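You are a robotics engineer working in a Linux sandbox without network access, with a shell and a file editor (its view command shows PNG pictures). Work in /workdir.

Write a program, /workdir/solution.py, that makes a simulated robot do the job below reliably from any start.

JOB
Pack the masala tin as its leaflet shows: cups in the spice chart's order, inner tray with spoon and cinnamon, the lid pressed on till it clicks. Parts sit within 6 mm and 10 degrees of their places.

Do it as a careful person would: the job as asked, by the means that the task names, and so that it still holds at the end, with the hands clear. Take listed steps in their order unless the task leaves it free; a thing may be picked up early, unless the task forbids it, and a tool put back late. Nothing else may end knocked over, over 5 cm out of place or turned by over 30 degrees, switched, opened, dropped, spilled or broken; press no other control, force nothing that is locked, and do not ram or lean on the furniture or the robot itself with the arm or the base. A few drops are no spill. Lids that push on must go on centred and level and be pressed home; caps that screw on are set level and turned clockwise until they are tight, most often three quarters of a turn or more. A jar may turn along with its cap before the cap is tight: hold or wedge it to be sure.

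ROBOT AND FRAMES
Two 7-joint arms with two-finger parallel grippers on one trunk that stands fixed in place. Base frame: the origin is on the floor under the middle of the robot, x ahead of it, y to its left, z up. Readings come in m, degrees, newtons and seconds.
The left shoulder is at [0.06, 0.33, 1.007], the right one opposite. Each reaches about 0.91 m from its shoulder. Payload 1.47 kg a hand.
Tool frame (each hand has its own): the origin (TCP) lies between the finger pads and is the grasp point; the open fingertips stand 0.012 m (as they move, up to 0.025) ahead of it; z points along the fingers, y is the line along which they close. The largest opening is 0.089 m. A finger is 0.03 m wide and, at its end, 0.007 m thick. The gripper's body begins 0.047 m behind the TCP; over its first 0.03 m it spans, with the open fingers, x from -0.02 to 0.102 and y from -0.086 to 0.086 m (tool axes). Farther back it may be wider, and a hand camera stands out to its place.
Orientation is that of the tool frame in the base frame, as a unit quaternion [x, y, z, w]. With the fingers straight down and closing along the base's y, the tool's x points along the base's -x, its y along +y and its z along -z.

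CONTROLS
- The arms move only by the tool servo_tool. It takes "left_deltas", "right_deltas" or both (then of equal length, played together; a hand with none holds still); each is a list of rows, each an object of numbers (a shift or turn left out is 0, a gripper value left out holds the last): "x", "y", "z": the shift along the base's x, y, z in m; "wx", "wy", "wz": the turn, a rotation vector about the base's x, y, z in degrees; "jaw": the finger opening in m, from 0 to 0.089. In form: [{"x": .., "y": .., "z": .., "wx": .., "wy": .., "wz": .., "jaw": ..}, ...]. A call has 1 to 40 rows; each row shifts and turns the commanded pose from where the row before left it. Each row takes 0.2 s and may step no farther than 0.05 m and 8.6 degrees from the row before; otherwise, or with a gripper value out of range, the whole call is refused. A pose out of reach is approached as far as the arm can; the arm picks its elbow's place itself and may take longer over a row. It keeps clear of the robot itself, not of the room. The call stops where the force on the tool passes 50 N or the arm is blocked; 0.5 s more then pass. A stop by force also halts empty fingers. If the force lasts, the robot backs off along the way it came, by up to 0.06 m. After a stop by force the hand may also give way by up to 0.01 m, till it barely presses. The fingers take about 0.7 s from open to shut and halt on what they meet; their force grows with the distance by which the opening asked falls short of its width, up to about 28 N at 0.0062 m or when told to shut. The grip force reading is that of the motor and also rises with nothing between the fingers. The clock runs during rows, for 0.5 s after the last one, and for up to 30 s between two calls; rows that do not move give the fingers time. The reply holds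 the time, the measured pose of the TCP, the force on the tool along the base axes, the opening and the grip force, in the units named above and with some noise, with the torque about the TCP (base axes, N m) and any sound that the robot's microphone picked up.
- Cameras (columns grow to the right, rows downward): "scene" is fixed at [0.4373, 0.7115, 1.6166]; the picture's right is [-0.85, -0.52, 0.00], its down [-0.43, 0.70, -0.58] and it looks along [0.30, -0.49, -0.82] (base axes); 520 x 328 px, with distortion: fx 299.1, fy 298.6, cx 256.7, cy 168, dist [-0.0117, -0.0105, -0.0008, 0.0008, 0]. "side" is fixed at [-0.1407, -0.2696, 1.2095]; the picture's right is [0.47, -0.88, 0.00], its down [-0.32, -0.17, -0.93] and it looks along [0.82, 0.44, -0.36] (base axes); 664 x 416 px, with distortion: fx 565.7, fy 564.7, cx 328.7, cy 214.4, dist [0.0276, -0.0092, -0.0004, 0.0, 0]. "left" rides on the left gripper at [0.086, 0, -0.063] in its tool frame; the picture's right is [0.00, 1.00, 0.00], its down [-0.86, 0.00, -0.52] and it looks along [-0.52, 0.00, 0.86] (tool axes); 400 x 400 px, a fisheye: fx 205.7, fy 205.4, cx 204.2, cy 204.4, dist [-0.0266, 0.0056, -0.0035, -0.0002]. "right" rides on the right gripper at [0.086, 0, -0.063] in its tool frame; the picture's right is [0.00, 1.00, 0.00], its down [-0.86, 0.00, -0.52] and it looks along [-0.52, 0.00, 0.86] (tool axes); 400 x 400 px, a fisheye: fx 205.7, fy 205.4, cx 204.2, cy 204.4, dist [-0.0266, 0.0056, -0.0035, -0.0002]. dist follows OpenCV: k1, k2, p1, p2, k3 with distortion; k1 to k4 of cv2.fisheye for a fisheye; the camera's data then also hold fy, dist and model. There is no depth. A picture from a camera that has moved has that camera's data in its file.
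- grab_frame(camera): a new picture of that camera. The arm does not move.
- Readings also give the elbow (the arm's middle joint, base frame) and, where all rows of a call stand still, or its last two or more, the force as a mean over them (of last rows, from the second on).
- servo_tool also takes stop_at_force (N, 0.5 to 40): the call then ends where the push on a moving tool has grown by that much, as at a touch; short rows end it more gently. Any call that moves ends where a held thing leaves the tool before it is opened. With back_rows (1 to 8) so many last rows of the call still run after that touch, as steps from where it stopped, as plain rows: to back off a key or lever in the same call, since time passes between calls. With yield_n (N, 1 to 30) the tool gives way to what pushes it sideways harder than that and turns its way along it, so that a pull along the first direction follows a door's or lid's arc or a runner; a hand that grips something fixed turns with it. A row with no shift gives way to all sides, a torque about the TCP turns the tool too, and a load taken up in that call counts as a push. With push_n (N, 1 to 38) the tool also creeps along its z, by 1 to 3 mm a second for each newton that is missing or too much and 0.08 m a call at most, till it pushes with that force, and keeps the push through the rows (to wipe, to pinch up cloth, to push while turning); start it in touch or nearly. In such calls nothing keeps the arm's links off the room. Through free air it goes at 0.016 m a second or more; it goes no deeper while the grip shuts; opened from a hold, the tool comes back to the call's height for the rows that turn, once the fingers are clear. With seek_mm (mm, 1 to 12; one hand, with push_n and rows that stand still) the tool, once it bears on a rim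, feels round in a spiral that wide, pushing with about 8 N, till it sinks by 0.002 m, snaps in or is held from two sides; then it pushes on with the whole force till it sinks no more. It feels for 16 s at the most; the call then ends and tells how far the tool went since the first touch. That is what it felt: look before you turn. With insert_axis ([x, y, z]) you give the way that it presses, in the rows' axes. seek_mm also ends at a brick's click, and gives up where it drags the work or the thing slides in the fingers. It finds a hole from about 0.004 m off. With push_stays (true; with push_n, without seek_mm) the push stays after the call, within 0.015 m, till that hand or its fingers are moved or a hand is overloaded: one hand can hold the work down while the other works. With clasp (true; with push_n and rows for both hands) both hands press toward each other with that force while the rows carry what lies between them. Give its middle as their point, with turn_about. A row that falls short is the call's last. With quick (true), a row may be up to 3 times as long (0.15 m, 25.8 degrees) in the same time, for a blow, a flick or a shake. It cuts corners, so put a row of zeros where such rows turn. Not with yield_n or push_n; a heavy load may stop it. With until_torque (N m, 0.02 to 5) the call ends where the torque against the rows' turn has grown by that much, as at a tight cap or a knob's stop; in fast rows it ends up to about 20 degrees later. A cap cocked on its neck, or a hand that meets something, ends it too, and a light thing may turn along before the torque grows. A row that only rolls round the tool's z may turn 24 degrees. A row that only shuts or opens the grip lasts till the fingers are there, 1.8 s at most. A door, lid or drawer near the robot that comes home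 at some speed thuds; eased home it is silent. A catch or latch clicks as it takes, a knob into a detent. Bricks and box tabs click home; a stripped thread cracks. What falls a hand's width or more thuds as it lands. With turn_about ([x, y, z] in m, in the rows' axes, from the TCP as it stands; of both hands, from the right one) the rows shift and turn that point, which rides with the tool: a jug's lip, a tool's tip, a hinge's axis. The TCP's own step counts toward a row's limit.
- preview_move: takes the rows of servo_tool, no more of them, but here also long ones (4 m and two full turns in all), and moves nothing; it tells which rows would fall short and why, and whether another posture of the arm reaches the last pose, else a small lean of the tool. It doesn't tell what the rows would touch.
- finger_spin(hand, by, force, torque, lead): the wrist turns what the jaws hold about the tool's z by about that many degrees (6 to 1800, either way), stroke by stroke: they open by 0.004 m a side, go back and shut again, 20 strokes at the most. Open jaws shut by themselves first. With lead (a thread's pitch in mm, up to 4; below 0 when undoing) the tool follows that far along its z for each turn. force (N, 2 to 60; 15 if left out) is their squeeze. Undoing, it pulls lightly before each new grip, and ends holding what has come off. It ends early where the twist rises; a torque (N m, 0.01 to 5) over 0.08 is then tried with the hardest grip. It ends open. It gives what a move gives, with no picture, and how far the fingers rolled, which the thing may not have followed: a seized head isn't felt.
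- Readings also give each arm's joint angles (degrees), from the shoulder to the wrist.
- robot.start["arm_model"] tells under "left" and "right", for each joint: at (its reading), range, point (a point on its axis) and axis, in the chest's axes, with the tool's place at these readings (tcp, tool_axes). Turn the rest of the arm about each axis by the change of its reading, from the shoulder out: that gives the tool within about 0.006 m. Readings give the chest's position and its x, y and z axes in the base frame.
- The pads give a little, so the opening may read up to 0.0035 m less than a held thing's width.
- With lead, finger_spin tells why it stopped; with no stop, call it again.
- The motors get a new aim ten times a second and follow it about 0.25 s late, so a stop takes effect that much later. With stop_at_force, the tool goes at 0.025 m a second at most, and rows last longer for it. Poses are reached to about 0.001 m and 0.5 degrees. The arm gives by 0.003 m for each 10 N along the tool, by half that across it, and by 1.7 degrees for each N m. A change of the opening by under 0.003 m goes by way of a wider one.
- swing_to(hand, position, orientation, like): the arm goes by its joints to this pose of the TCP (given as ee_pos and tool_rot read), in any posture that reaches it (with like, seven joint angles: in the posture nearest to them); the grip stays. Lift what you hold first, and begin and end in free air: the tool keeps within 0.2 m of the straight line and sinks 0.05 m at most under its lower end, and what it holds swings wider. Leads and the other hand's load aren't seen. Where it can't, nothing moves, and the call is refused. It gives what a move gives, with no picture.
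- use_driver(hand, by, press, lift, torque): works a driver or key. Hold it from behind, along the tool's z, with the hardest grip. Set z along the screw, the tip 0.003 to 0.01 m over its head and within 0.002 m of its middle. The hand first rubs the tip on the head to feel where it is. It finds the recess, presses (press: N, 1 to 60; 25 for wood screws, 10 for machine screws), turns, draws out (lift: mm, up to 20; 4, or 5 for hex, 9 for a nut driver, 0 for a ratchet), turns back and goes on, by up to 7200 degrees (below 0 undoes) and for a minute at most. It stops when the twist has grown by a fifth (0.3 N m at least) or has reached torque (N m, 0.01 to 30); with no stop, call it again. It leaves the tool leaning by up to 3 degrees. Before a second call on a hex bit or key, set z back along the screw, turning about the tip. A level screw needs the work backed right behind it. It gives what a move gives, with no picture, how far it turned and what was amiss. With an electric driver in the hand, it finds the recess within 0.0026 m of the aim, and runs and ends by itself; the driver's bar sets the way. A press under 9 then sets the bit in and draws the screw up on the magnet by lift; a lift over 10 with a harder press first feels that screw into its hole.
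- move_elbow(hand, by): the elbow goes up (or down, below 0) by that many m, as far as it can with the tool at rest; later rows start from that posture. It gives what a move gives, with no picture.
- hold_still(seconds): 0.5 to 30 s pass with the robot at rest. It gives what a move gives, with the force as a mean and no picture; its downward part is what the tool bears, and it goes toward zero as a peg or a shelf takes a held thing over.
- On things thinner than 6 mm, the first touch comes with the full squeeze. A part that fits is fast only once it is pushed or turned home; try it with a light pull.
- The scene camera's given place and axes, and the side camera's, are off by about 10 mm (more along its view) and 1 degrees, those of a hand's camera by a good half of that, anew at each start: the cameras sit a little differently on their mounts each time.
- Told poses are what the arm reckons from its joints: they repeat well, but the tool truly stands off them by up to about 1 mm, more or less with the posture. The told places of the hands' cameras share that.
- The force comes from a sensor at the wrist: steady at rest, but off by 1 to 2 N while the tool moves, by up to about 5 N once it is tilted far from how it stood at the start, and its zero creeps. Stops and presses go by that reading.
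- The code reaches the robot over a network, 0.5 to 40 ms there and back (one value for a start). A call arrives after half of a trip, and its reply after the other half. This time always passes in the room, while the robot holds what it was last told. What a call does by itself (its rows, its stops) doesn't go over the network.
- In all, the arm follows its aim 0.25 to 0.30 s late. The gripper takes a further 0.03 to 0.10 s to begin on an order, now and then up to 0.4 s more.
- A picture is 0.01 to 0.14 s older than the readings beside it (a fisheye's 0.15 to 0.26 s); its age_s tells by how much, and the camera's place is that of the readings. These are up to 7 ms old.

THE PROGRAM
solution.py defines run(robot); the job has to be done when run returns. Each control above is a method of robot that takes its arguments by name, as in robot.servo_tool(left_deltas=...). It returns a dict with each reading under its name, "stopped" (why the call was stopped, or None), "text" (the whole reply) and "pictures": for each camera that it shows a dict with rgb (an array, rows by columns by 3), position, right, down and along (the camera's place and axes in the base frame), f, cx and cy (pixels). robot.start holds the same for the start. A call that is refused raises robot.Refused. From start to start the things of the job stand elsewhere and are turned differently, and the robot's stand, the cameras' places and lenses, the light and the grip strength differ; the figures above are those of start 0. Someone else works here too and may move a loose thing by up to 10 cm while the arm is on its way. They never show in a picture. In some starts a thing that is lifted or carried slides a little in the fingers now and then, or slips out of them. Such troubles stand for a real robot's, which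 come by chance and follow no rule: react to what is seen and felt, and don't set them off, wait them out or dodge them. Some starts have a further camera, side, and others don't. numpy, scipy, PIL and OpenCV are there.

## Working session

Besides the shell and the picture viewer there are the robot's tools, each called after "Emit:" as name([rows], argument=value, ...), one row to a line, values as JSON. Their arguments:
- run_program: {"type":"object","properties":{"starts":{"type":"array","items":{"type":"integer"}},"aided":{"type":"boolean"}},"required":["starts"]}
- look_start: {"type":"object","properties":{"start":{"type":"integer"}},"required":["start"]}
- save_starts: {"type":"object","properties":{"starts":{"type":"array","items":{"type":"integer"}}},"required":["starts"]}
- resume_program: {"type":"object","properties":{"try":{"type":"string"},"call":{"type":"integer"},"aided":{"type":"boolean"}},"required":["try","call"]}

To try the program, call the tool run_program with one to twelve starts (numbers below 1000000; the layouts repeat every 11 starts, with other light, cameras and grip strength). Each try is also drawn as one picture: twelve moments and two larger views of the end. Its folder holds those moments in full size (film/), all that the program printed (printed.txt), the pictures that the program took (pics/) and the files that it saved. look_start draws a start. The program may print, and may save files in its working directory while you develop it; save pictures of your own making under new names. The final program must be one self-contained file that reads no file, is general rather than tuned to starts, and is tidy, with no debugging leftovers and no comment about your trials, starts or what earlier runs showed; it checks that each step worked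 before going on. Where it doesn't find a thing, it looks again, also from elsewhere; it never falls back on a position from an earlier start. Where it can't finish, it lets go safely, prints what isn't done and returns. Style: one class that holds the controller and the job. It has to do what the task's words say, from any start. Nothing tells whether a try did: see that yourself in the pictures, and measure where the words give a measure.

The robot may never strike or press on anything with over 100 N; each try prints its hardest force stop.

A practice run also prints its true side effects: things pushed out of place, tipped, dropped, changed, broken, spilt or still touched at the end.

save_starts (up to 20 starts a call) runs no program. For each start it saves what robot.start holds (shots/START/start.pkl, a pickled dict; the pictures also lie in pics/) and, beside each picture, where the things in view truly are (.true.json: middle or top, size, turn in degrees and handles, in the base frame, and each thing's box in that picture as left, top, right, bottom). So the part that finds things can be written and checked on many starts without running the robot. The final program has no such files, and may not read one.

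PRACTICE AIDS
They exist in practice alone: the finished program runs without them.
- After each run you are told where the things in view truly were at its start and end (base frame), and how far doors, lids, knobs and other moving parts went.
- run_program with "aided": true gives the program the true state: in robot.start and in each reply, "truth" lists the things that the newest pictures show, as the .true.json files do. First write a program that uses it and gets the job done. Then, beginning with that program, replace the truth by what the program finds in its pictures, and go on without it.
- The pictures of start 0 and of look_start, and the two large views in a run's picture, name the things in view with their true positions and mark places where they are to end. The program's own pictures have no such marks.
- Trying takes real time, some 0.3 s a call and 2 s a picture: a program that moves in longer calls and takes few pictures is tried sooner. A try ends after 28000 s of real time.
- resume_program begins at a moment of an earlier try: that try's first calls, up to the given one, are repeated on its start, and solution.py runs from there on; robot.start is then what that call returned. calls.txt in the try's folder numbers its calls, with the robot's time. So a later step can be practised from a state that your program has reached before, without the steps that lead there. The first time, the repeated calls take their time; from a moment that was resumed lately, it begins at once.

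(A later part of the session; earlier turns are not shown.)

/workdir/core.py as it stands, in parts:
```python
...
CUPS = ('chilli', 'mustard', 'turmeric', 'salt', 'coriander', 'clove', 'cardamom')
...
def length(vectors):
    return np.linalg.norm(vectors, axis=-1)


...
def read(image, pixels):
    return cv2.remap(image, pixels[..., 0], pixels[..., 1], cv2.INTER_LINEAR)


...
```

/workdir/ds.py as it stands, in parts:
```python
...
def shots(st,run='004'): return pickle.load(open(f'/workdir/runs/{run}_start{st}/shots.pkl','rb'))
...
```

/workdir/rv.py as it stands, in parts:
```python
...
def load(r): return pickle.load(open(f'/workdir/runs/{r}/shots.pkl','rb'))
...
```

```bash
cd /workdir && sed -n 1,340p job.py
```

```text
# ---------------------------------------------------------------- the controller and the job

class TinPacker:
    """A step that goes wrong raises InterruptedError and is taken up anew; RuntimeError ends the job."""

    def __init__(self, robot):
        self.robot = robot
        self.reply = robot.start
        self.hand = 'left'
        self.held = None
        self.mounts = {hand: np.zeros(6) for hand in SHOULDERS}
        self.things = {}
        self.pattern_turn = 0.0
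        self.tries = dict.fromkeys(STEPS, 0)
        self.clicked = False

    # ------------------------------------------------------------ moving the working hand

    def pose(self):
        tool = Rotation.from_quat(self.reply[self.hand + '_tool_rot']).as_matrix()
        return np.array(self.reply[self.hand + '_ee_pos']), tool

    def gap(self):
        return self.reply[self.hand + '_finger_gap']

    def foot(self):
        """Where the middle of the held part's underside is."""
        tcp, tool = self.pose()
        return tcp + tool @ self.held.offset

    def play(self, rows, **options):
        """Runs rows, listens for the lid's click and notices when what the hand holds is gone."""
        self.reply = self.robot.servo_tool(**{self.hand + '_deltas': rows}, **options)
        hold = self.held
        if not hold:
            return
        heard = ' '.join(line for line in self.reply['text'].splitlines() if 'heard' in line)
        self.clicked |= hold.name == 'lid' and ('snap' in heard or 'click' in heard)
        if self.gap() < hold.width - 0.005 or 'left the tool' in (self.reply['stopped'] or ''):
            self.things[hold.name].xy, self.things[hold.name].lost = self.foot()[:2], True
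            self.held = None
            self.set_jaw(hold.width + 0.007)
            raise InterruptedError(f'the {hold.name} slipped out of the fingers')

    def set_jaw(self, *openings):
        self.play([row for opening in openings for row in ({'jaw': float(opening)}, {}, {})])

    def move(self, tcp, tool, step=0.03, jaw=None, touch=None):
        """Goes straight to a pose, or with touch until it meets that force. Tells how far it is from there."""
        options = {'stop_at_force': touch} if touch else {}
        for _ in range(3):
            place, axes = self.pose()
            turn = Rotation.from_matrix(tool @ axes.T).as_rotvec(degrees=True)
            count = int(np.ceil(max(length(tcp - place) / step, length(turn) / 7, 1)))
            row = dict(zip(('x', 'y', 'z', 'wx', 'wy', 'wz'), (np.r_[tcp - place, turn] / count).tolist()))
            rows = [row] * min(count, 38) + [{}, {}]
            if jaw is not None:  # The fingers narrow at once, but open only half way there.
                rows[0 if jaw < self.gap() else len(rows) // 2 - 1] = dict(row, jaw=jaw)
            self.play(rows, **options)
            short = length(tcp - self.pose()[0])
            if short < 0.0012 or self.reply['stopped']:
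                break
        return short

    def go(self, tcp, tool, jaw=None):
        """A move through free air."""
        if self.move(tcp, tool, 0.02 if self.held else 0.035, jaw) > 0.006:
            raise InterruptedError(f'the {self.hand} arm fell short ({self.reply["stopped"]})')

    def overhead(self):
        """The level at which empty fingers pass over everything, also over a lid on the tin or a leaning disc."""
        high = any(thing.lean is not LEVEL or (name == 'lid' and self.in_tin(thing.xy))
                   for name, thing in self.things.items())
        return OVER_ALL if high else CARRY

    def rise(self):
        """Straight up until the fingers and what they hold are above everything on the table."""
        tcp, tool = self.pose()
        if self.held:
            axis = tool @ tool_axes(0, self.held.tilt, self.held.roll)[2]
            lift = CARRY - self.foot()[2] + PARTS[self.held.name].radius * length(axis[:2])
        else:
            lift = self.overhead() - tcp[2] - finger_length(self.gap()) * tool[2, 2] + HALF_PAD * abs(tool[2, 0])
        if lift > 0.003:
            self.move(tcp + [0, 0, lift], tool, 0.012 if self.held else 0.02)

    def park(self):
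        """Takes the hand aside. An arm whose posture has drifted is straightened, or its elbow would swing wide."""
        self.rise()
        self.go(PARKS[self.hand], tool_axes(0, 10), OPEN)
        if np.abs(np.subtract(self.reply[self.hand + '_joint angles'], ELBOW_UP)).max() > 15:
            self.straighten(self.hand)

    def straighten(self, hand):
        """Swings an arm that is in free air to its usual posture, elbow up."""
        self.reply = self.robot.swing_to(hand=hand, position=(PARKS[hand] + [-0.03, 0, 0.05]).tolist(), like=ELBOW_UP,
                                         orientation=Rotation.from_matrix(tool_axes(0, 10)).as_quat().tolist())

    def use(self, hand):
        """Makes this the working hand, with the other one out of its way."""
        if hand != self.hand:
            self.park()
            self.hand = hand
        self.rise()

    # ------------------------------------------------------------ looking

    def shoot(self):
        return (self.robot.grab_frame(camera=self.hand)['pictures'][self.hand], self.hand, *self.pose(), self.gap())

    def view_of(self, shot):
        return make_view(*shot, self.mounts[shot[1]])

    def look(self):
        """A view from where the hand is. What the hand holds is measured and then masked."""
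        view = self.view_of(self.shoot())
        if self.held:
            part = PARTS[self.held.name]
            if part.ring:
                self.measure_hold(view)
            outline = self.foot()[:2] + (part.radius + 0.002) * heading(np.arange(0, 360, 15))
            top = part.ring[0] if part.ring else part.height
            hide(view, np.array([at_height(outline, self.foot()[2] + z) for z in (0.0, top)]))
        return view

    def measure_hold(self, view):
        """Finds from the place and size of a held round part's edge whether it has slid along the finger pads."""
        name, foot, (height, radius) = self.held.name, self.foot(), PARTS[self.held.name].ring
        kind = 'rim' if name == 'salt' else 'spice' if name in CUPS else 'disc'
        fit = fit_ring(view, foot[:2], foot[2] + height, radius, 0.008, 0.08 * radius, kind)
        if fit.score > 0.8:
            middle = view.place + radius / fit.radius * (at_height(fit.xy, foot[2] + height) - view.place)
            slide = (middle - [0, 0, height] - foot) @ self.pose()[1] * [1, 0, 1]
            self.held.offset = self.held.offset + slide * min(1, length(slide) / 0.003)

    def aim(self, hand, camera, yaw):
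        """Brings a hand's camera to this place, or as near as the arm reaches."""
        self.use(hand)
        for back, tilt in itertools.product(np.arange(0, 0.3, 0.01), range(12, 32, 2)):
            tool = tool_axes(yaw, tilt)
            tcp = camera - tool @ CAMERA - at_height(back * heading(ahead(hand, camera)), 0.0)
            if in_reach(hand, tcp, tool):
                return self.go(tcp, tool, OPEN)
        raise InterruptedError('no place to look from is in reach')

    def survey(self):
        """Looks over the table with both hands, finds how their cameras truly sit, and notes where things are."""
        for hand in SHOULDERS:
            self.straighten(hand)
        shots = []
        for hand, camera, yaw in STANDS:
            self.aim(hand, np.array(camera), yaw)
            shots.append(self.shoot())
        for doubt in (0.05, 0.01):
            sightings = [seen for shot in shots for seen in see_round_things(self.view_of(shot), doubt)]
            if len(sightings) < 8:
                raise RuntimeError('too little is seen on the table')
            self.mounts = fit_mounts(sightings)
        views = [self.view_of(shot) for shot in shots]
        sightings = [seen for view in views for seen in see_round_things(view)]
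        sightings += [seen for view in views for name in STICKS for seen in see_sticks(view, name, TABLE)]
        self.things = {seen.name: seen for seen in sorted(sightings, key=lambda seen: seen.rank)}
        if 'tray' in self.things:
            self.spot(self.things['tray'].view, 'tray')

    def in_tin(self, xy):
        return 'tin' in self.things and length(xy - self.things['tin'].xy) < TIN_INSIDE

    def see_on(self, view, name, base):
        """A part on this level: on the table and outside the tin, or on a higher one and inside it. Or None."""
        known = self.things.get(name)
        if name == TOPPLED:
            return next((cup for cup in see_toppled(view) if self.room_at(cup.xy[None], name)[0] > 0.01), None)
        if name == 'tray' and base != TABLE:
            return see_packed_tray(view, self.things['tin'].xy) if 'tin' in self.things else None
        seen = see(view, name, base, [known] if known and known.base == base else [])
        return seen if seen and (name == 'tin' or self.in_tin(seen.xy) == (base != TABLE)) else None

    def spot(self, view, name):
        """Looks for a thing on each level that it can lie on, and notes its place. Tells whether it is there."""
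        levels = {TABLE, PARTS[name].seat} | ({CUP_RIMS} if name in CUPS else set())
        found = [seen for seen in (self.see_on(view, name, base) for base in levels) if seen]
        if not found and name in ('tray', 'lid'):
            found = see_leaning(view, name, self.things.get(name))
        if found:
            seen = max(found, key=lambda seen: seen.rank)
            if name == 'tin' and name in self.things:
                self.follow_tin(view, seen.xy)
            self.things[name] = seen
        return bool(found)

    def note_others(self, view):
        """Keeps up with round things that have been moved about on the table."""
        for seen in see_round_things(view):
            known = self.things.get(seen.name)
            if seen.rank > 0.7 and seen.name != 'tin' and not self.in_tin(seen.xy):
                if not known or (known.base == TABLE and length(seen.xy - known.xy) > 0.01):
                    self.things[seen.name] = seen

    def search(self, name):
        """Looks for a thing from above where it last was, then from all over the table. Tells whether it is found."""
        stands = [(hand, np.array(camera) - [0, 0, lower], yaw) for lower in (0, 0.05) for hand, camera, yaw in STANDS]
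        if name in self.things:
            last = self.things[name].xy
            hand = 'left' if last[1] > -0.05 else 'right'
            stands.sort(key=lambda stand: length(stand[1][:2] - last))
            stands.insert(0, (hand, at_height(np.clip(last, (0.62, -0.3), (0.88, 0.6)), 0.98), ahead(hand, last)))
        for stand in stands:
            self.aim(*stand)
            view = self.look()
            self.note_others(view)
            if self.spot(view, name):
                return True
        self.things.pop(name, None)
        return False

    def find(self, name):
        """Searches for a thing. A cup that stands nowhere may lie on its side, on the table or in the tin."""
        if not self.search(name) and not (name in CUPS and (self.search(TOPPLED) or self.fish_out(name))):
            raise RuntimeError(f'the {name} is nowhere to be seen')

    def inside(self):
        """The parts in the tin, the held one apart."""
        return {name: thing for name, thing in self.things.items()
                if thing.base != TABLE and not (self.held and self.held.name == name)}

    def follow_tin(self, view, middle):
        """Notes the tin's new place and that of all in it. If it has been moved far, it may also have been turned."""
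        before, inside, turns = self.things['tin'].xy, self.inside(), []
        if length(middle - before) > 0.01 and 'tray' in inside:
            tray = see_packed_tray(view, middle)
            turns = [wrapped(tray.yaw - inside['tray'].yaw, 180)] if tray else []
        elif length(middle - before) > 0.01:
            turns = [wrapped(bearing(cup.xy - middle) - bearing(inside[cup.name].xy - before))
                     for cup in see_cups(view, TIN_FLOOR) if cup.name in CHART and cup.name in inside]
        turn = float(np.median(turns)) if turns else 0.0
        for thing in inside.values():
            thing.xy, thing.yaw = middle + turned(thing.xy - before, turn), thing.yaw + turn
        self.things['tin'].xy, self.pattern_turn = middle, self.pattern_turn + turn

    def inspect(self):
        """Looks into the tin from above, and notes where it stands and how its top layer lies."""
        tin = self.things['tin']
        for _ in range(3):
            before = tin.xy
            self.aim('left', at_height(before, 0.97), ahead('left', before))
            view = self.look()
            middle = see_tin(view, before)
            if middle is not None:
                self.follow_tin(view, middle)
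                if length(middle - before) < 0.02:
                    break
        else:
            tin.lost = True
            raise InterruptedError('the tin is not where it was')
        inside = self.inside()
        for name, thing in inside.items():
            if not (name in CUPS and 'tray' in inside):
                self.things[name] = self.see_on(view, name, thing.base) or thing

    # ------------------------------------------------------------ where the parts belong

    def goal(self, name):
        """The place and turn that a part is to have."""
        middle, turn, tray = self.things['tin'].xy, self.pattern_turn, self.inside().get('tray')
        if name in CHART:
            return middle + CHART_RADIUS * heading(CHART[name] + turn), turn
        if name in FRAMES and tray:
            turn += wrapped(tray.yaw - turn, 180)
            return tray.xy + turned([0.0, FRAMES[name]], turn), turn
        return middle, turn

    def is_packed(self, name):
        thing, part = self.things.get(name), PARTS[name]
        if name == 'lid':
            return self.clicked
        if name not in self.inside() or thing.lost or thing.base != part.seat or not thing.upright:
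            return False
        xy, yaw = self.goal(name)
        near, square_on = (0.004, 3 if name == 'tray' else 6) if self.tries[name] < 4 else (0.006, 10)
        askew = abs(wrapped(thing.yaw - yaw, part.repeat)) if part.repeat else 0.0
        return length(thing.xy - xy) < near and askew < square_on

    def other_cups(self, name):
        return [thing.xy for other, thing in self.inside().items() if other != name and thing.base == TIN_FLOOR]

    def room_in_tin(self, places, name):
        """The room that a cup would have at these places from the wall and from the cups already in."""
        radius = PARTS[name].radius
        return np.min([TIN_INSIDE - radius - length(places - self.things['tin'].xy)]
                      + [length(places - other) - 2 * radius for other in self.other_cups(name)], axis=0)

    def roomiest(self, name):
        """The point near a cup's place that leaves it most room."""
        offsets = square(0.003, 0.00025).reshape(-1, 2)
        places = self.goal(name)[0] + offsets
        return places[np.argmax(np.minimum(self.room_in_tin(places, name), 0.001) - 0.3 * length(offsets))]

    # ------------------------------------------------------------ planning grips

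    def clearance(self, name, base, tcp, tool, gap):
        """The least distance between the gripper, come down to this pose, and the things round a part on this level."""
        points, room = tcp + gripper_points(gap) @ tool.T, 1.0
        for other, thing in self.things.items():
            top = thing.base + PARTS[other].height
            if other == name or top <= base or (other == 'tray' and base > CUP_RIMS):
                continue
            offsets = points[:, :2] - thing.xy
            if other in STICKS:
                beside = -stick_shape(other, turned(offsets, -thing.yaw))[0]
            elif other == 'tin' and self.in_tin(tcp[:2]) and base != TABLE:
                beside = TIN_INSIDE - length(offsets)
            else:
                beside = length(offsets) - PARTS[other].radius
            room = min(room, np.maximum(beside, points[:, 2] - top).min())
        return room

    def packing_yaw(self, hold, spare=0.0, shift=0.0):
        """The tool's yaw with which a part held this way can go to its place, were the tin shifted so; or None."""
        part, (xy, turn) = PARTS[hold.name], self.goal(hold.name)
        straight = ahead('left', xy)
        if hold.name in CHART:
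            radials = sorted(wrapped(CHART[hold.name] + turn + np.array([0, 180])), key=lambda yaw: abs(yaw - straight))
            yaws = [yaw + np.clip(straight - yaw, -lean, lean) for yaw in radials for lean in (0, 3, 6)]
        elif part.repeat:
            yaws = [wrapped(turn + hold.twist - straight, part.repeat) + straight]
        else:
            yaws = [straight]
        return next((yaw for yaw in yaws if can_work('left', hold, xy + shift, part.seat, yaw, spare=spare)), None)

    def can_pack(self, names, spare, shift=0.0):
        """Whether the left hand reaches the places of all these parts, were the tin shifted so."""
        return all(any(self.packing_yaw(make_hold(name, 0, tilt), spare, shift) is not None for tilt in PACKING_TILTS)
                   for name in names)

    def room_at(self, spots, *but):
        """How far these spots lie from the nearest thing on the table, the named ones apart."""
        return np.min([length(spots - thing.xy) - PARTS[name].radius for name, thing in self.things.items()
```

```bash
cd /workdir && sed -n 340,653p job.py; cat dbg.py xp_rim.py lg.sh sh2.py
```

```text
        return np.min([length(spots - thing.xy) - PARTS[name].radius for name, thing in self.things.items()
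                       if name not in but and thing.base == TABLE] + [np.ones(len(spots))], axis=0)

    def plan_grip(self, hand, name, packing):
        """The most upright and roomy grip on a part, or None; if packing, one with which it can be put in."""
        thing = self.things[name]
        straight, overturned, plans = ahead(hand, thing.xy), not thing.upright and thing.base == TABLE, []
        if name in ('tray', TOPPLED, SUNK):
            yaws = thing.yaw + np.arange(0, 360, 90)
        elif name in STICKS:
            yaws = thing.yaw + np.array([0, 180]) + 90 * overturned
        else:
            yaws = straight + np.arange(-90, 91, 15)
        rolls = (0, 4, 8) if name in STICKS and not (packing or overturned) else (0,)
        for yaw, roll in itertools.product(wrapped(yaws), rolls):
            for tilt in PACKING_TILTS if packing else range(22 if name == TOPPLED else -14 * overturned, 47, 2):
                hold = make_hold(name, wrapped(yaw - thing.yaw), tilt, roll)
                grip = hold, thing.xy, thing.base, yaw, thing.lean
                if can_work(hand, *grip) and not (packing and self.packing_yaw(hold, 0.005) is None):
                    room = self.clearance(name, thing.base, *pose_for(*grip), hold.opening)
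                    cost = tilt + 10 * (roll + hold.by_ends) + 0.05 * abs(yaw - straight) + 3000 * max(0.006 - room, 0)
                    plans.append(SimpleNamespace(hand=hand, yaw=yaw, hold=hold, room=room, cost=cost))
                    if room > 0.006 or tilt >= 0:
                        break
        return min(plans, key=lambda plan: plan.cost, default=None)

    # ------------------------------------------------------------ handling

    def reach_down(self, tcp, tool, lean):
        """Lowers the open fingers to a grip; tells if they get there. A leaning disc's height is found by touch."""
        if lean is LEVEL:
            return self.move(tcp, tool, 0.005, touch=5) < 0.004
        short = self.move(tcp - 0.015 * lean[:, 2], tool, 0.003, touch=4)
        self.move(self.pose()[0] + 0.003 * lean[:, 2], tool)
        return short < 0.024

    def pick(self, plan):
        """Looks at a part once more from just above it, grips it and lifts it."""
        name, hold = plan.hold.name, plan.hold
        part, before = PARTS[name], self.things[name]
        self.use(plan.hand)
        tcp, tool = pose_for(hold, before.xy, before.base, plan.yaw, before.lean)
        hover = self.overhead() - before.base - part.hold
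        self.go(tcp + (hover + 0.004) * before.lean[:, 2], tool, hold.opening)
        view = self.look()
        self.note_others(view)
        found = name == SUNK or self.spot(view, name)
        thing = self.things[name]
        thing.lost = True
        if not found:
            raise InterruptedError(f'the {name} is not where it was')
        turn = wrapped(thing.yaw - before.yaw, part.repeat) if part.repeat else 0.0
        shift = at_height(thing.xy - before.xy, thing.base - before.base)
        if length(shift) > 0.008 or abs(turn) > 5 or thing.upright != before.upright:
            thing.lost = False
            raise InterruptedError(f'the {name} lies otherwise than planned for')
        tcp, tool = pose_for(hold, thing.xy, thing.base, plan.yaw + turn, thing.lean)
        self.go(tcp + hover * thing.lean[:, 2], tool)
        if not self.reach_down(tcp, tool, thing.lean):
            raise InterruptedError(f'the fingers met something on the way to the {name}')
        self.set_jaw(0.0)
        if abs(self.gap() - hold.width) > 0.004:
            self.set_jaw(hold.opening)
            raise InterruptedError(f'the fingers missed the {name}')
        self.held, thing.lost = hold, False
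        self.rise()

    def release(self, base, yaw):
        """Opens the fingers, at first so little that they guide a part that drops, and draws them up."""
        hold, thing = self.held, self.things[self.held.name]
        thing.xy, thing.base, thing.yaw, thing.lean = self.foot()[:2], base, yaw - hold.twist, LEVEL
        self.held = None
        self.set_jaw(self.gap() + 0.003, self.gap() + 0.007)
        self.rise()

    def put_down(self):
        """Sets the held part on a free spot that suits the left hand, turned as nearly as may be as it is to end."""
        hold, part = self.held, PARTS[self.held.name]
        self.rise()
        spots = (square(0.4, 0.02) + (0.6, 0.3)).reshape(-1, 2)
        spots = spots[on_table(spots, part.radius + 0.015) & (spots[:, 1] > -0.11)]
        room = self.room_at(spots, hold.name)
        cost = (10 * np.maximum(max(part.radius, 0.05) + 0.02 - room, 0) + 0.3 * length(spots - self.foot()[:2])
                + 2 * np.maximum(length(spots - SHOULDERS['left'][:2]) - 0.65, 0) + np.maximum(0.61 - spots[:, 0], 0))
        for index in np.argsort(cost):
            xy = spots[index]
            yaw = ahead(self.hand, xy)
            if part.repeat and not hold.by_ends:
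                yaw = np.clip(wrapped(hold.twist + self.pattern_turn, part.repeat), -90, 90)
            if (room[index] > part.radius + 0.008 and can_work(self.hand, hold, xy, TABLE, yaw)
                    and self.clearance(hold.name, TABLE, *pose_for(hold, xy, TABLE, yaw), hold.width + 0.007) > 0.003):
                self.go(*pose_for(hold, xy, CARRY, yaw))
                self.move(*pose_for(hold, xy, TABLE - 0.002, yaw), 0.004, touch=4)
                if self.foot()[2] < TABLE + 0.02:
                    return self.release(TABLE, yaw)
                self.rise()
        raise RuntimeError(f'there is no room to put the {hold.name} down')

    def roll_over(self, tilt):
        """Sets the held thing down with the tool leaning so that it falls the right way up, to be found anew."""
        hold = self.held
        hold.offset += [0, 0, PARTS[hold.name].height / 2] @ (tool_axes(0, hold.tilt) - tool_axes(0, tilt))
        hold.tilt = tilt
        self.put_down()
        del self.things[hold.name]
        self.park()

    def relay(self, name):
        """Moves a part that the left hand cannot pack from where it lies. What has overturned is righted on the way."""
        plans = [plan for plan in (self.plan_grip(hand, name, packing=False) for hand in SHOULDERS) if plan]
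        if not plans:
            raise RuntimeError(f'neither hand can grip the {name}')
        self.pick(min(plans, key=lambda plan: plan.cost))
        if name == 'spoon' and self.held.by_ends:
            self.roll_over(62)
        elif name == TOPPLED and not self.held.by_ends and self.held.tilt < 26:
            middle = self.foot() + [0, 0, PARTS[name].height / 2]
            self.roll_over(-22 if shows_base(self.look(), middle, bearing(self.pose()[1][:, 0])) else 70)
        else:
            self.put_down()

    def draw_tin(self):
        """Draws the tin by the inside of its near wall to the nearest free spot at which all places are in reach."""
        tin, gap = self.things['tin'], 0.03
        shifts = square(0.14, 0.01).reshape(-1, 2)
        shifts = shifts[(shifts[:, 0] < -0.4 * np.abs(shifts[:, 1])) & (tin.xy[0] + shifts[:, 0] > TABLE_X[0] + 0.1)]
        cost = length(shifts) + 5 * np.maximum(PARTS['tin'].radius + 0.01 - self.room_at(tin.xy + shifts, 'tin'), 0)
        for shift, tilt in itertools.product(shifts[np.argsort(cost)], range(0, 31, 6)):
            yaw = bearing(-shift)
            tool = tool_axes(yaw, tilt)
            tcp = at_height(tin.xy - 0.075 * heading(yaw), TIN_RIM - 0.006) - tool @ lower_corners(gap)
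            if in_reach('left', tcp + [0, 0, 0.025], tool, 0.005) and self.can_pack(self.undone(), 0.012, shift):
                break
        else:
            raise RuntimeError('the tin stands out of reach')
        self.use('left')
        self.go(tcp + [0, 0, 0.025], tool, gap)
        tin.lost = True
        if self.move(tcp, tool, 0.003, touch=4) < 0.002:
            self.move(tcp + at_height(shift - 0.01 * heading(yaw), 0.0), tool, 0.004, touch=20)
            self.move(self.pose()[0] + at_height(0.006 * heading(yaw), 0.0), tool)
        self.rise()

    def slide_cup(self, name, target):
        """Shifts a cup in the tin with the fingertips on its top, as they have no room round it."""
        xy, top = self.things[name].xy, TIN_FLOOR + PARTS[name].height
        gap, back, slack = (0.012, 0.0, 0.012) if name == SUNK else (0.039, 0.01, 0.002)
        shift, lift, poses = at_height(target - xy, 0.0), [0, 0, CARRY - top], []
        for tilt, yaw in itertools.product(range(10, 31, 4), range(-90, 91, 15)):
            tool = tool_axes(yaw, tilt)
            tcp = at_height(xy - back * heading(yaw), top) - tool @ lower_corners(gap)
            if all(in_reach('left', end + lift, tool, 0.005) for end in (tcp, tcp + shift)):
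                room = min(self.clearance(name, TIN_FLOOR, end, tool, gap) for end in (tcp, tcp + shift))
                poses.append((tilt + 0.05 * abs(yaw) + 6000 * max(0.004 - room, 0), tcp, tool))
        if not poses:
            raise RuntimeError(f'the {name} is out of reach')
        _, tcp, tool = min(poses, key=lambda pose: pose[0])
        self.use('left')
        self.go(tcp + lift, tool, gap)
        if self.move(tcp + [0, 0, 0.002], tool, 0.004, touch=4) < slack:
            drag = [{'x': shift[0] / 10, 'y': shift[1] / 10}] * 10
            self.play([{}] * 3 + drag + [{}] * 2, push_n=3, insert_axis=[0, 0, -1])
        self.rise()

    def fish_out(self, name):
        """Looks from three sides for a cup that has fallen over in the tin. Tells whether it is there.

        It is laid on the table, or first drawn clear where it leans or leaves the fingers no room.
        """
        self.things.pop(SUNK, None)
        self.inspect()
        middle, views = self.things['tin'].xy, []
        for side in (60, 180, 300):
            self.aim('left', at_height(middle + 0.06 * heading(side), 0.97), ahead('left', middle))
            views.append(self.look())
            if self.spot(views[-1], name):
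                return True
        places = (middle + square(0.066, 0.003)).reshape(-1, 2)
        cup = see_sunk(views, places[self.room_in_tin(places, SUNK) > -0.015])
        if not cup:
            return False
        self.things[SUNK] = cup
        plan = self.plan_grip('left', SUNK, packing=False)
        if plan and plan.room > 0.002 and abs(cup.fit.pitch) < 15:
            self.pick(plan)
            self.put_down()
            self.things[TOPPLED] = self.things.pop(SUNK)
        else:
            places = cup.xy + 0.025 * heading(np.arange(0, 360, 10))
            self.slide_cup(SUNK, places[self.room_in_tin(places, SUNK).argmax()])
        return True

    def lower_cup(self, yaw):
        """Lowers a cup between the others, until it stands or the fingers are just above their rims."""
        hold, xy = self.held, self.roomiest(self.held.name)
        inward = xy + 0.1 * (self.things['tin'].xy - xy)
        self.go(*pose_for(hold, inward, CARRY, yaw))
        if self.move(*pose_for(hold, inward, CUP_RIMS + 0.007, yaw), 0.005, touch=4) > 0.003:
            return False
        self.move(*pose_for(hold, xy, CUP_RIMS + 0.006, yaw), 0.003)
        tcp, tool = pose_for(hold, xy, TIN_FLOOR, yaw)
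        if self.other_cups(hold.name) and self.clearance(hold.name, TIN_FLOOR, tcp, tool, hold.width + 0.007) < 0.001:
            tcp[2] = CUP_RIMS + 0.001 + corner_drop(hold.tilt) - finger_length(self.gap()) * tool[2, 2]
        self.move(tcp, tool, 0.003, touch=4)
        return self.foot()[2] < CUP_RIMS - 0.01

    def lower_flat(self, yaw):
        """Lowers the tray, the cinnamon, the spoon or the lid until it rests."""
        hold, seat = self.held, PARTS[self.held.name].seat
        xy = self.goal(hold.name)[0]
        self.go(*pose_for(hold, xy, CARRY, yaw))
        self.move(*pose_for(hold, xy, seat - 0.003, yaw), 0.002, touch=4)
        return self.foot()[2] < seat + 0.005

    def press_lid(self):
        """Presses the lid straight down, harder each time, until it clicks."""
        for force in (20, 28, 35):
            self.play([{}] * 10, push_n=force, insert_axis=[0, 0, -1])
            if self.clicked:
                return True
        return False

    def approach(self, yaw):
        """Carries the held part as near its place as leaves the tin's rim in sight. Tells if the tin is still there."""
        hold, tin = self.held, self.things['tin'].xy
        for back in (0.045, 0.07) if hold.name in ('tray', 'lid') else (0.0, 0.08):
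            self.go(*pose_for(hold, self.goal(hold.name)[0] - back * heading(yaw), CARRY, yaw))
            middle = see_tin(self.look(), tin)
            if middle is not None and length(middle - tin) < 0.004:
                return True
        return False

    def put_in(self):
        """Carries the held part to the tin and sets it in its place."""
        name, yaw = self.held.name, self.packing_yaw(self.held)
        if yaw is None:
            raise InterruptedError(f'the place of the {name} is out of reach')
        if not self.approach(yaw):
            raise InterruptedError('the tin is not where it was')
        down = self.lower_cup(yaw) if name in CUPS else self.lower_flat(yaw)
        if not down or (name == 'lid' and not self.press_lid()):
            raise InterruptedError(f'the {name} does not go in')
        self.release(PARTS[name].seat, yaw)

    def check(self, name):
        """Looks at how a part has come to lie in the tin; it counts as lost unless it is seen there."""
        self.things[name].lost = True
        self.inspect()

    # ------------------------------------------------------------ the job

    def advance(self, name):
        """Does the next thing that brings a part nearer to its place."""
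        if self.held:
            self.put_down()
            return self.inspect()
        if SUNK in self.things:
            return self.fish_out(name)
        if TOPPLED in self.things and (not self.things[TOPPLED].lost or self.search(TOPPLED)):
            return self.relay(TOPPLED)
        for wanted in ('tin', name):
            if wanted not in self.things or self.things[wanted].lost:
                return self.find(wanted)
        if not self.can_pack(self.undone(), 0.005):
            return self.draw_tin()
        thing = self.things[name]
        plan = self.plan_grip('left', name, packing=True) if thing.upright and thing.lean is LEVEL else None
        if thing.base == TIN_FLOOR and (not plan or plan.room < 0.001 or length(thing.xy - self.goal(name)[0]) < 0.02):
            self.slide_cup(name, self.roomiest(name))
        elif plan:
            self.pick(plan)
            self.put_in()
        else:
            return self.relay(name)
        self.tries[name] += 1
        if not self.clicked:
            self.check(name)

    def undone(self):
        return [name for name in STEPS if not self.is_packed(name)]

    def pack(self):
        self.survey()
        self.find('tin')
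        moves = dict.fromkeys(STEPS, 0)
        while self.undone():
            name = self.undone()[0]
            moves[name] += 1
            if moves[name] > 20:
                raise RuntimeError(f'the {name} cannot be brought to its place')
            try:
                self.advance(name)
            except InterruptedError as mishap:
                print(f'Taking it up anew: {mishap}.')

    def withdraw(self):
        """Sets down what is still held and takes the hand away."""
        for step in ([self.put_down] if self.held else []) + [self.park]:
            try:
                step()
            except (InterruptedError, RuntimeError, self.robot.Refused) as trouble:
                print(f'While withdrawing: {trouble}.')

    def work(self):
        try:
            self.pack()
            print('The tin is packed and its lid has clicked.')
        except (InterruptedError, RuntimeError, self.robot.Refused) as trouble:
            print(f'Stopped: {trouble}. Not in place: {", ".join(self.undone())}.')
        self.withdraw()


def run(robot):
    TinPacker(robot).work()


# ---- development recorder
import pickle, time, traceback
np.set_printoptions(precision=1, suppress=True, linewidth=200)
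NM={'chilli':'chilli powder cup','mustard':'mustard seed cup','turmeric':'turmeric cup','salt':'salt cup','coriander':'coriander seed cup','clove':'clove cup','cardamom':'cardamom cup','tin':'masala tin','tray':'inner tray','lid':'masala tin lid','spoon':'spice spoon','cinnamon':'cinnamon stick'}
class Rec(TinPacker):
    def __init__(s, robot):
        super().__init__(SimpleNamespace(start=robot.start, Refused=robot.Refused, servo_tool=s.servo, grab_frame=robot.grab_frame, swing_to=robot.swing_to)); s.real = robot; s.T = {}; s.shots = []; s.lines = []; s.calls = 0; s.truth(robot.start)
    def log(s, *a): s.lines.append(f"[{s.calls} t{s.reply['t']:.0f}] " + ' '.join(map(str, a)))
    def truth(s, r):
        tr = r.get('truth') or []
        if isinstance(tr, dict): tr = tr.get('things', [])
        for t in tr:
            for n in NM:
                if NM[n] == t['name']:
                    o = s.T.get(n)
                    if o and not (s.held and s.held.name == n) and o['centre'][2] < PARTS[n].seat + PARTS[n].height / 2 + 0.01 and length(np.subtract(o['centre'], t['centre'])[:2]) > 0.004: s.log('  ~moved', n, o['centre'], '->', t['centre'], 'yaw', o['yaw'], t['yaw'], 'tilt', t['tilt'])
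                    s.T[n] = t
    def play(s, rows, **o):
        s.calls += 1
        super().play(rows, **o)
    def servo(s, **kw):
        r = s.real.servo_tool(**kw); h = [l for l in r['text'].splitlines() if 'heard' in l]; rows = kw[s.hand + '_deltas']
        if r['stopped'] or h:
            s.log('  stop', str(r['stopped']).replace('stopped in ', '').replace('the force on the tool changed by as much as', 'F')[:60], '/%d' % len(rows), h or '', r[s.hand + '_ee_pos'], r[s.hand + '_force'], 'gap', r[s.hand + '_finger_gap'],
                  'foot %.4f' % (r[s.hand + '_ee_pos'][2] + (Rotation.from_quat(r[s.hand + '_tool_rot']).as_matrix() @ s.held.offset)[2]) if s.held else '')
        return r
    def shoot(s):
        s.calls += 1
        r = s.robot.grab_frame(camera=s.hand); s.truth(r)
        shot = (r['pictures'][s.hand], s.hand, *s.pose(), s.gap())
        s.shots.append(dict(shot=shot, T=dict(s.T), held=s.held and (s.held.name, s.foot(), s.held.tilt), mount=s.mounts[s.hand], where=[f.name for f in traceback.extract_stack()[-7:-1]], call=s.calls))
        return shot
    def measure_hold(s, view):
        foot = s.foot(); n = s.held.name; super().measure_hold(view)
        t = s.T.get(n); rel = lambda p: np.r_[turned((p - foot)[:2], -bearing(s.pose()[1][:, 0])), (p - foot)[2]] * 1e3
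        if t: s.log('  hold', n, '#%d' % (len(s.shots) - 1), 'applied', rel(s.foot()), 'true', rel(np.array(t['centre']) - [0, 0, PARTS[n].height / 2]), t['tilt'], 'gap', s.gap())
    def slide_cup(s, n, t): s.log('SLIDE', n, (t - s.things[n].xy) * 1e3); super().slide_cup(n, t)
    def draw_tin(s): s.log('DRAW', s.things['tin'].xy.round(3).tolist()); super().draw_tin()
    def roomiest(s, n):
        p = super().roomiest(n); s.room = p - s.goal(n)[0]; return p
    def pick(s, plan):
        s.log('PICK', plan.hold.name, plan.hand, 'yaw %.0f tilt %d room %.0f' % (plan.yaw, plan.hold.tilt, plan.room * 1e3), 'OVER' * (not s.things[plan.hold.name].upright), s.things[plan.hold.name].xy.round(3).tolist()); super().pick(plan)
    def search(s, n): s.log('SEARCH', n); return super().search(n)
    def put_down(s): s.log('PUTDOWN'); super().put_down()
    def advance(s, n):
        try: super().advance(n)
        except InterruptedError as e: s.log('!!', e); raise
    def check(s, n):
        super().check(n); g, y = s.goal(n); t = s.T.get(n); tin = s.things['tin'].xy
        s.log('CHECK', n, '#%d' % (len(s.shots) - 1), 'lost' * s.things[n].lost, 's%.2f' % s.things[n].fit.score, (s.things[n].xy - g) * 1e3, 'yaw %.0f' % s.things[n].yaw, *(('aimed', s.room * 1e3) if n in CUPS else ()), *(('true', (np.subtract(t['centre'], s.T['tin']['centre'])[:2] - (g - tin)) * 1e3, t['centre'][2], t['tilt'], t['yaw'] + 90, 'tinerr', (tin - s.T['tin']['centre'][:2]) * 1e3) if t else ()))
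    def survey(s):
        super().survey(); s.calls += 2
        s.log('SURVEY', {h: (m * ([1e3] * 3 + [57.3] * 3)).round(1).tolist() for h, m in s.mounts.items()}, 'missing', [n for n in NM if n not in s.things], [(n, ((t.xy - s.T[n]['centre'][:2]) * 1e3).round(0).tolist()) for n, t in s.things.items() if n in s.T and length(t.xy - s.T[n]['centre'][:2]) > 0.003])
def run(robot):
    p = Rec(robot)
    try: XP(p) if 'XP' in globals() else p.work()
    finally:
        p.log('END cpu %.0f' % time.process_time()); open('log.txt', 'w').write('\n'.join(p.lines) + '\n'); pickle.dump(p.shots, open('shots.pkl', 'wb'))


# ---- practice: let cups go over the tin's rim, then let the program take it from there
def XP(p):
    rng = np.random.default_rng(int(abs(p.reply['left_ee_pos'][0] * 1e4 + p.reply['right_ee_pos'][2] * 1e7)) + XSEED)
    left = dict(XLEFT); put_in = p.put_in; spot = p.spot; advance = p.advance; state = {}
    old = see_sunk
    def logged(views, places):
        s = old(views, places); t = p.T[state['n']]
        p.log('  sunk #%d' % (len(p.shots) - 1), 'z', t['centre'][2], 'tilt', t['tilt'], *(('err', (s.xy - t['centre'][:2]) * 1e3, '%.0f' % wrapped(s.yaw - t['yaw'] - 90, 180), 'p%.0f s%.2f' % (s.fit.pitch, s.fit.score)) if s else ('no',)))
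        return s
    globals()['see_sunk'] = logged
    def misplace():
        n = p.held.name
        if not left.get(n): return put_in()
        left[n] -= 1
        hold, tin = p.held, p.things['tin'].xy
        for _ in range(200):
            d, a = rng.uniform(0.062, 0.083), rng.uniform(0, 360)
            xy = tin + d * heading(a); yaw = ahead('left', xy)
            if can_work('left', hold, xy, CARRY, yaw) and all(length(xy - o) > XFREE for o in p.other_cups(n)): break
        p.go(*pose_for(hold, xy, CARRY, yaw))
        p.things[n].xy, p.things[n].lost, p.held = xy, True, None
        p.set_jaw(0.085, 0.085); p.shoot(); t = p.T[n]; state['n'] = n
        p.log('DROP', n, 'd %.0f a %.0f' % (d * 1e3, a), '->', (np.subtract(t['centre'], p.T['tin']['centre'])[:2]) * 1e3, t['centre'][2], 'tilt', t['tilt'], 'axis', t['yaw'] + 90)
        if t['tilt'] < 5 and rng.random() < 0.7: left[n] += 1
        raise InterruptedError('let go')
    def adv(n):
        if not any(left.values()) and (n not in CUPS or not left.get(n, 1) == 0): raise RuntimeError('practice over')
        return advance(n)
    p.put_in, p.advance = misplace, adv
    globals()['print'] = lambda *a: None if str(a[0]).startswith('Taking') else p.log(*a)
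    p.work()
XSEED, XFREE, XLEFT = 0, 0.06, dict(chilli=1, mustard=1, turmeric=1, salt=1)
for d in runs/$1_start*; do echo == $d; grep -v -e '~moved' -e 'F was asked' -e SEARCH -e PUTDOWN -e SURVEY -e ' hold ' -e 'let go' -e 'PICK [a-su-z]' -e 'PICK turm' $d/log.txt | sed 's/np.float64//; s/ aimed.*//; s/cup lying in the tin/SUNK/; s/^\[\([0-9]*\) t[0-9]*\] */\1 /' | cut -c1-100 | awk '{k=$2 $3 $4; c[k]++; if (c[k]<=5 || $2=="sunk") print}'; done
import sys,pickle,numpy as np,cv2
im=[]
for a in sys.argv[1:]:
    r,i=a.split(':'); s=pickle.load(open('runs/'+r+'/shots.pkl','rb'))[int(i)]
    a=np.asarray(s['shot'][0]['rgb']).copy(); cv2.putText(a,a and '' or '' if False else '%s #%s'%(r[-7:],i),(5,16),0,0.5,(255,255,0),1); im.append(a)
n=4
while len(im)%n: im.append(im[0]*0)
cv2.imwrite('v/a.png',np.vstack([np.hstack(im[k:k+n]) for k in range(0,len(im),n)])[...,::-1])
```

```bash
cd /workdir && grep -v -e '~moved' runs/053_start0/log.txt | tail -42 | cut -c1-150; python3 - <<'E'
import pickle
S=pickle.load(open('runs/053_start0/shots.pkl','rb'))
for i,s in enumerate(S[50:70],50): print(i,s['where'][-4:], {n:(t['centre'],t['tilt'],t['yaw']) for n,t in s['T'].items() if t['tilt']>20})
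E
```

```text
[173 t324] !! the toppled cup is not where it was
[173 t324] SEARCH toppled cup
[177 t333] PICK toppled cup right yaw 59 tilt 22 room 23  [0.612, 0.008]
[180 t340] !! the toppled cup is not where it was
[180 t340] SEARCH toppled cup
[183 t346] PICK toppled cup right yaw 60 tilt 22 room 23  [0.612, 0.009]
[186 t354] !! the toppled cup is not where it was
[186 t354] SEARCH toppled cup
[189 t361] PICK toppled cup right yaw 59 tilt 22 room 23  [0.612, 0.009]
[192 t367] !! the toppled cup is not where it was
[192 t367] SEARCH toppled cup
[195 t374] PICK toppled cup right yaw 59 tilt 22 room 23  [0.611, 0.009]
[198 t381] !! the toppled cup is not where it was
[198 t381] SEARCH toppled cup
[201 t388] PICK toppled cup right yaw 60 tilt 22 room 23  [0.611, 0.008]
[204 t395] !! the toppled cup is not where it was
[204 t395] SEARCH toppled cup
[209 t404] PICK toppled cup right yaw 59 tilt 22 room 23  [0.611, 0.009]
[212 t411] !! the toppled cup is not where it was
[212 t411] SEARCH toppled cup
[215 t418] PICK toppled cup right yaw 59 tilt 22 room 23  [0.612, 0.009]
[218 t425] !! the toppled cup is not where it was
[218 t425] SEARCH toppled cup
[222 t433] PICK toppled cup right yaw 59 tilt 22 room 23  [0.612, 0.009]
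[225 t440] !! the toppled cup is not where it was
[225 t440] SEARCH toppled cup
[228 t446] PICK toppled cup right yaw 59 tilt 22 room 23  [0.611, 0.009]
[231 t453] !! the toppled cup is not where it was
[231 t453] SEARCH toppled cup
[234 t460] PICK toppled cup right yaw 59 tilt 22 room 23  [0.611, 0.009]
[237 t467] !! the toppled cup is not where it was
[237 t467] SEARCH toppled cup
[240 t474] PICK toppled cup right yaw 59 tilt 22 room 23  [0.611, 0.009]
[243 t481] !! the toppled cup is not where it was
[243 t481] SEARCH toppled cup
[246 t488] PICK toppled cup right yaw 60 tilt 22 room 23  [0.611, 0.009]
[249 t494] !! the toppled cup is not where it was
[249 t494] SEARCH toppled cup
[252 t501] PICK toppled cup right yaw 59 tilt 22 room 23  [0.611, 0.009]
[255 t508] !! the toppled cup is not where it was
[255 t508] Stopped: the chilli cannot be brought to its place. Not in place: chilli, mustard, turmeric, salt, coriander, clove, cardamom, tray, cinnam
[256 t512] END cpu 70
50 ['advance', 'find', 'fish_out', 'look'] {'chilli': ([0.699, 0.099, 0.771], 86, -49.0)}
51 ['advance', 'find', 'fish_out', 'look'] {'chilli': ([0.699, 0.099, 0.771], 86, -49.0)}
52 ['advance', 'find', 'fish_out', 'look'] {'chilli': ([0.699, 0.099, 0.771], 86, -49.0)}
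53 ['advance', 'fish_out', 'inspect', 'look'] {'chilli': ([0.707, 0.115, 0.771], 86, -50.0)}
54 ['advance', 'advance', 'fish_out', 'look'] {'chilli': ([0.707, 0.115, 0.771], 86, -50.0)}
55 ['advance', 'advance', 'fish_out', 'look'] {'chilli': ([0.707, 0.115, 0.771], 86, -50.0)}
56 ['advance', 'advance', 'fish_out', 'look'] {'chilli': ([0.707, 0.115, 0.771], 86, -50.0)}
57 ['fish_out', 'pick', 'pick', 'look'] {'chilli': ([0.707, 0.115, 0.771], 86, -50.0)}
58 ['relay', 'pick', 'pick', 'look'] {'chilli': ([0.624, -0.001, 0.767], 86, -29.0)}
59 ['advance', 'search', 'search', 'look'] {'chilli': ([0.624, -0.001, 0.767], 86, -29.0)}
60 ['relay', 'pick', 'pick', 'look'] {'chilli': ([0.624, -0.001, 0.767], 86, -29.0)}
61 ['advance', 'search', 'search', 'look'] {'chilli': ([0.624, -0.001, 0.767], 86, -29.0)}
62 ['relay', 'pick', 'pick', 'look'] {'chilli': ([0.624, -0.001, 0.767], 86, -29.0)}
63 ['advance', 'search', 'search', 'look'] {'chilli': ([0.624, -0.001, 0.767], 86, -29.0)}
64 ['relay', 'pick', 'pick', 'look'] {'chilli': ([0.624, -0.001, 0.767], 86, -29.0)}
65 ['advance', 'search', 'search', 'look'] {'chilli': ([0.624, -0.001, 0.767], 86, -29.0)}
66 ['relay', 'pick', 'pick', 'look'] {'chilli': ([0.624, -0.001, 0.767], 86, -29.0)}
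67 ['advance', 'search', 'search', 'look'] {'chilli': ([0.624, -0.001, 0.767], 86, -29.0)}
68 ['relay', 'pick', 'pick', 'look'] {'chilli': ([0.624, -0.001, 0.767], 86, -29.0)}
69 ['advance', 'search', 'search', 'look'] {'chilli': ([0.624, -0.001, 0.767], 86, -29.0)}
```

```bash
cd /workdir && python3 sh2.py 053_start0:58 053_start0:59 053_start0:60 053_start0:61 && cat it.py | head -50; ls runs | wc -l; ls *.py
```

```text
import sys,pickle,glob,json
exec(open('core.py').read())
def lying(pattern):
    for f in sorted(glob.glob(pattern+'/shots.pkl')):
        S=pickle.load(open(f,'rb'))
        if not S or not isinstance(S[0],dict) or 'mount' not in S[0] or not S[-1].get('T'): continue
        m={s['shot'][1]:s['mount'] for s in S}
        for i,s in enumerate(S):
            if s['held'] or 'tin' not in s['T']: continue
            tin=np.array(s['T']['tin']['centre'][:2])
            c=[t for k,t in s['T'].items() if k in CUPS and t['tilt']>15 and length(t['centre'][:2]-tin)<0.09]
            place=np.array(s['shot'][0]['position'])
            yield f[5:-10],i,s,m[s['shot'][1]],tin,(c[0] if c else None),length(place[:2]-tin)/(place[2]-0.77)
if __name__=='__main__':
    ims=[]
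    for f,i,s,m,tin,c,sl in lying('runs/021_*'):
        if c and sl<0.7 and len(ims)<12:
            v=make_view(*s['shot'],m); px=project(v,at_height(tin+square(0.1,0.0007)[::-1,::-1],0.785))
            a=read(np.asarray(s['shot'][0]['rgb']),px).copy(); cv2.putText(a,'%s %d %.2f'%(f[-2:],i,sl),(3,14),0,0.5,(255,255,0),1); ims.append(a); print(f,i,c['centre'],c['yaw'])
    while len(ims)%6: ims.append(ims[0]*0)
    cv2.imwrite('v/a.png',np.vstack([np.hstack(ims[k:k+6]) for k in range(0,len(ims),6)])[...,::-1])
199
aid1.py
cal0.py
cand_023.py
cand_051.py
col0.py
core.py
core_v1.py
core_v2.py
core_v3.py
core_v4.py
core_v5.py
core_v6.py
core_v7.py
core_v8.py
core_v9.py
cov.py
cov2.py
crop.py
dbg.py
ds.py
e1.py
e10.py
e11.py
e12.py
e13.py
e14.py
e15.py
e16.py
e17.py
e18.py
e19.py
e2.py
e20.py
e3.py
e4.py
e5.py
e6.py
e7.py
e8.py
e9.py
full.py
geo.py
good_020.py
good_023.py
good_034.py
good_038.py
good_042.py
good_051.py
inj.py
it.py
job.py
job_v1.py
job_v2.py
job_v3.py
job_v4.py
job_v5.py
job_v6.py
job_v7.py
job_v8.py
job_v9.py
kin.py
ln.py
ln2.py
ln3.py
ln4.py
ln5.py
lv.py
lv2.py
ly.py
ly2.py
ly3.py
ly4.py
meas.py
mm.py
mont.py
ov1.py
per0.py
pt.py
rib.py
rib2.py
rib3.py
rv.py
sh.py
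sh2.py
sm.py
solution.py
spm.py
spm2.py
spn.py
t0.py
t1.py
t2.py
t3.py
t4.py
t5.py
t6.py
tv.py
v1.py
v2.py
v3.py
vis.py
wall.py
wall2.py
wall3.py
wall4.py
wall5.py
xp.py
xp0.py
xp1.py
xp2.py
xp3.py
xp_lean.py
xp_rim.py
xp_wall.py
```

View /workdir/v/a.png

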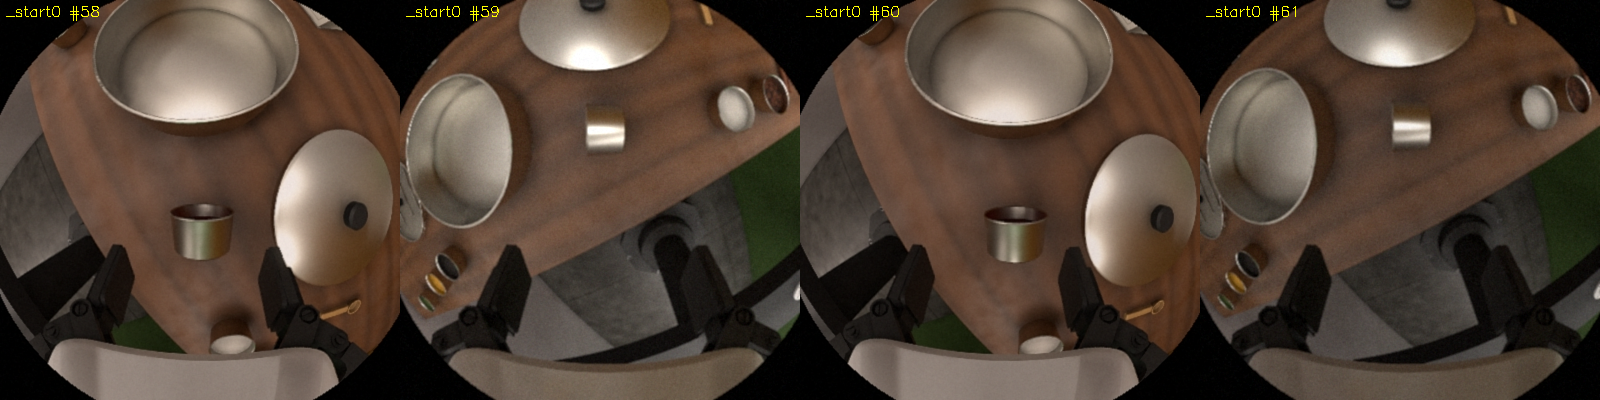

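```bash
cd /workdir && nproc && cat > tp.py <<'E'
import sys,pickle,glob,json,time
exec(open('core.py').read())
out=[]
for f in sorted(glob.glob('runs/*/shots.pkl')):
    try: S=pickle.load(open(f,'rb'))
    except Exception as e: continue
    if not S or not isinstance(S[0],dict) or 'mount' not in S[0] or not S[-1].get('T'): continue
    m={s['shot'][1]:s['mount'] for s in S}; seen=set()
    for i,s in enumerate(S):
        if s['held'] or 'tin' not in s['T']: continue
        tin=np.array(s['T']['tin']['centre'][:2]); place=np.array(s['shot'][0]['position'])
        for k,t in s['T'].items():
            if k in CUPS and 60<t['tilt']<120 and length(t['centre'][:2]-tin)>0.1 and 0.76<t['centre'][2]<0.772:
                sl=length(place[:2]-t['centre'][:2])/(place[2]-0.77)
                key=(k,tuple(np.round(t['centre'],2)),tuple(np.round(place,2)))
                if sl<1.0 and key not in seen:
                    seen.add(key); out.append(dict(run=f[5:-10],i=i,shot=s['shot'],mount=m[s['shot'][1]],name=k,t=t,T=s['T'],slant=sl,where=s['where']))
pickle.dump(out,open('toppled.pkl','wb'))
from collections import Counter
print(len(out),Counter(o['run'] for o in out))
E
python3 tp.py
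```

```text
2
191 Counter({'032_start23': 44, '032_start0': 34, '029_start9': 24, '032_start17': 21, '052_start0': 21, '032_start4': 18, '030_start12076': 14, '053_start0': 5, '053_start4': 5, '028_start9': 4, '053_start8': 1})
```

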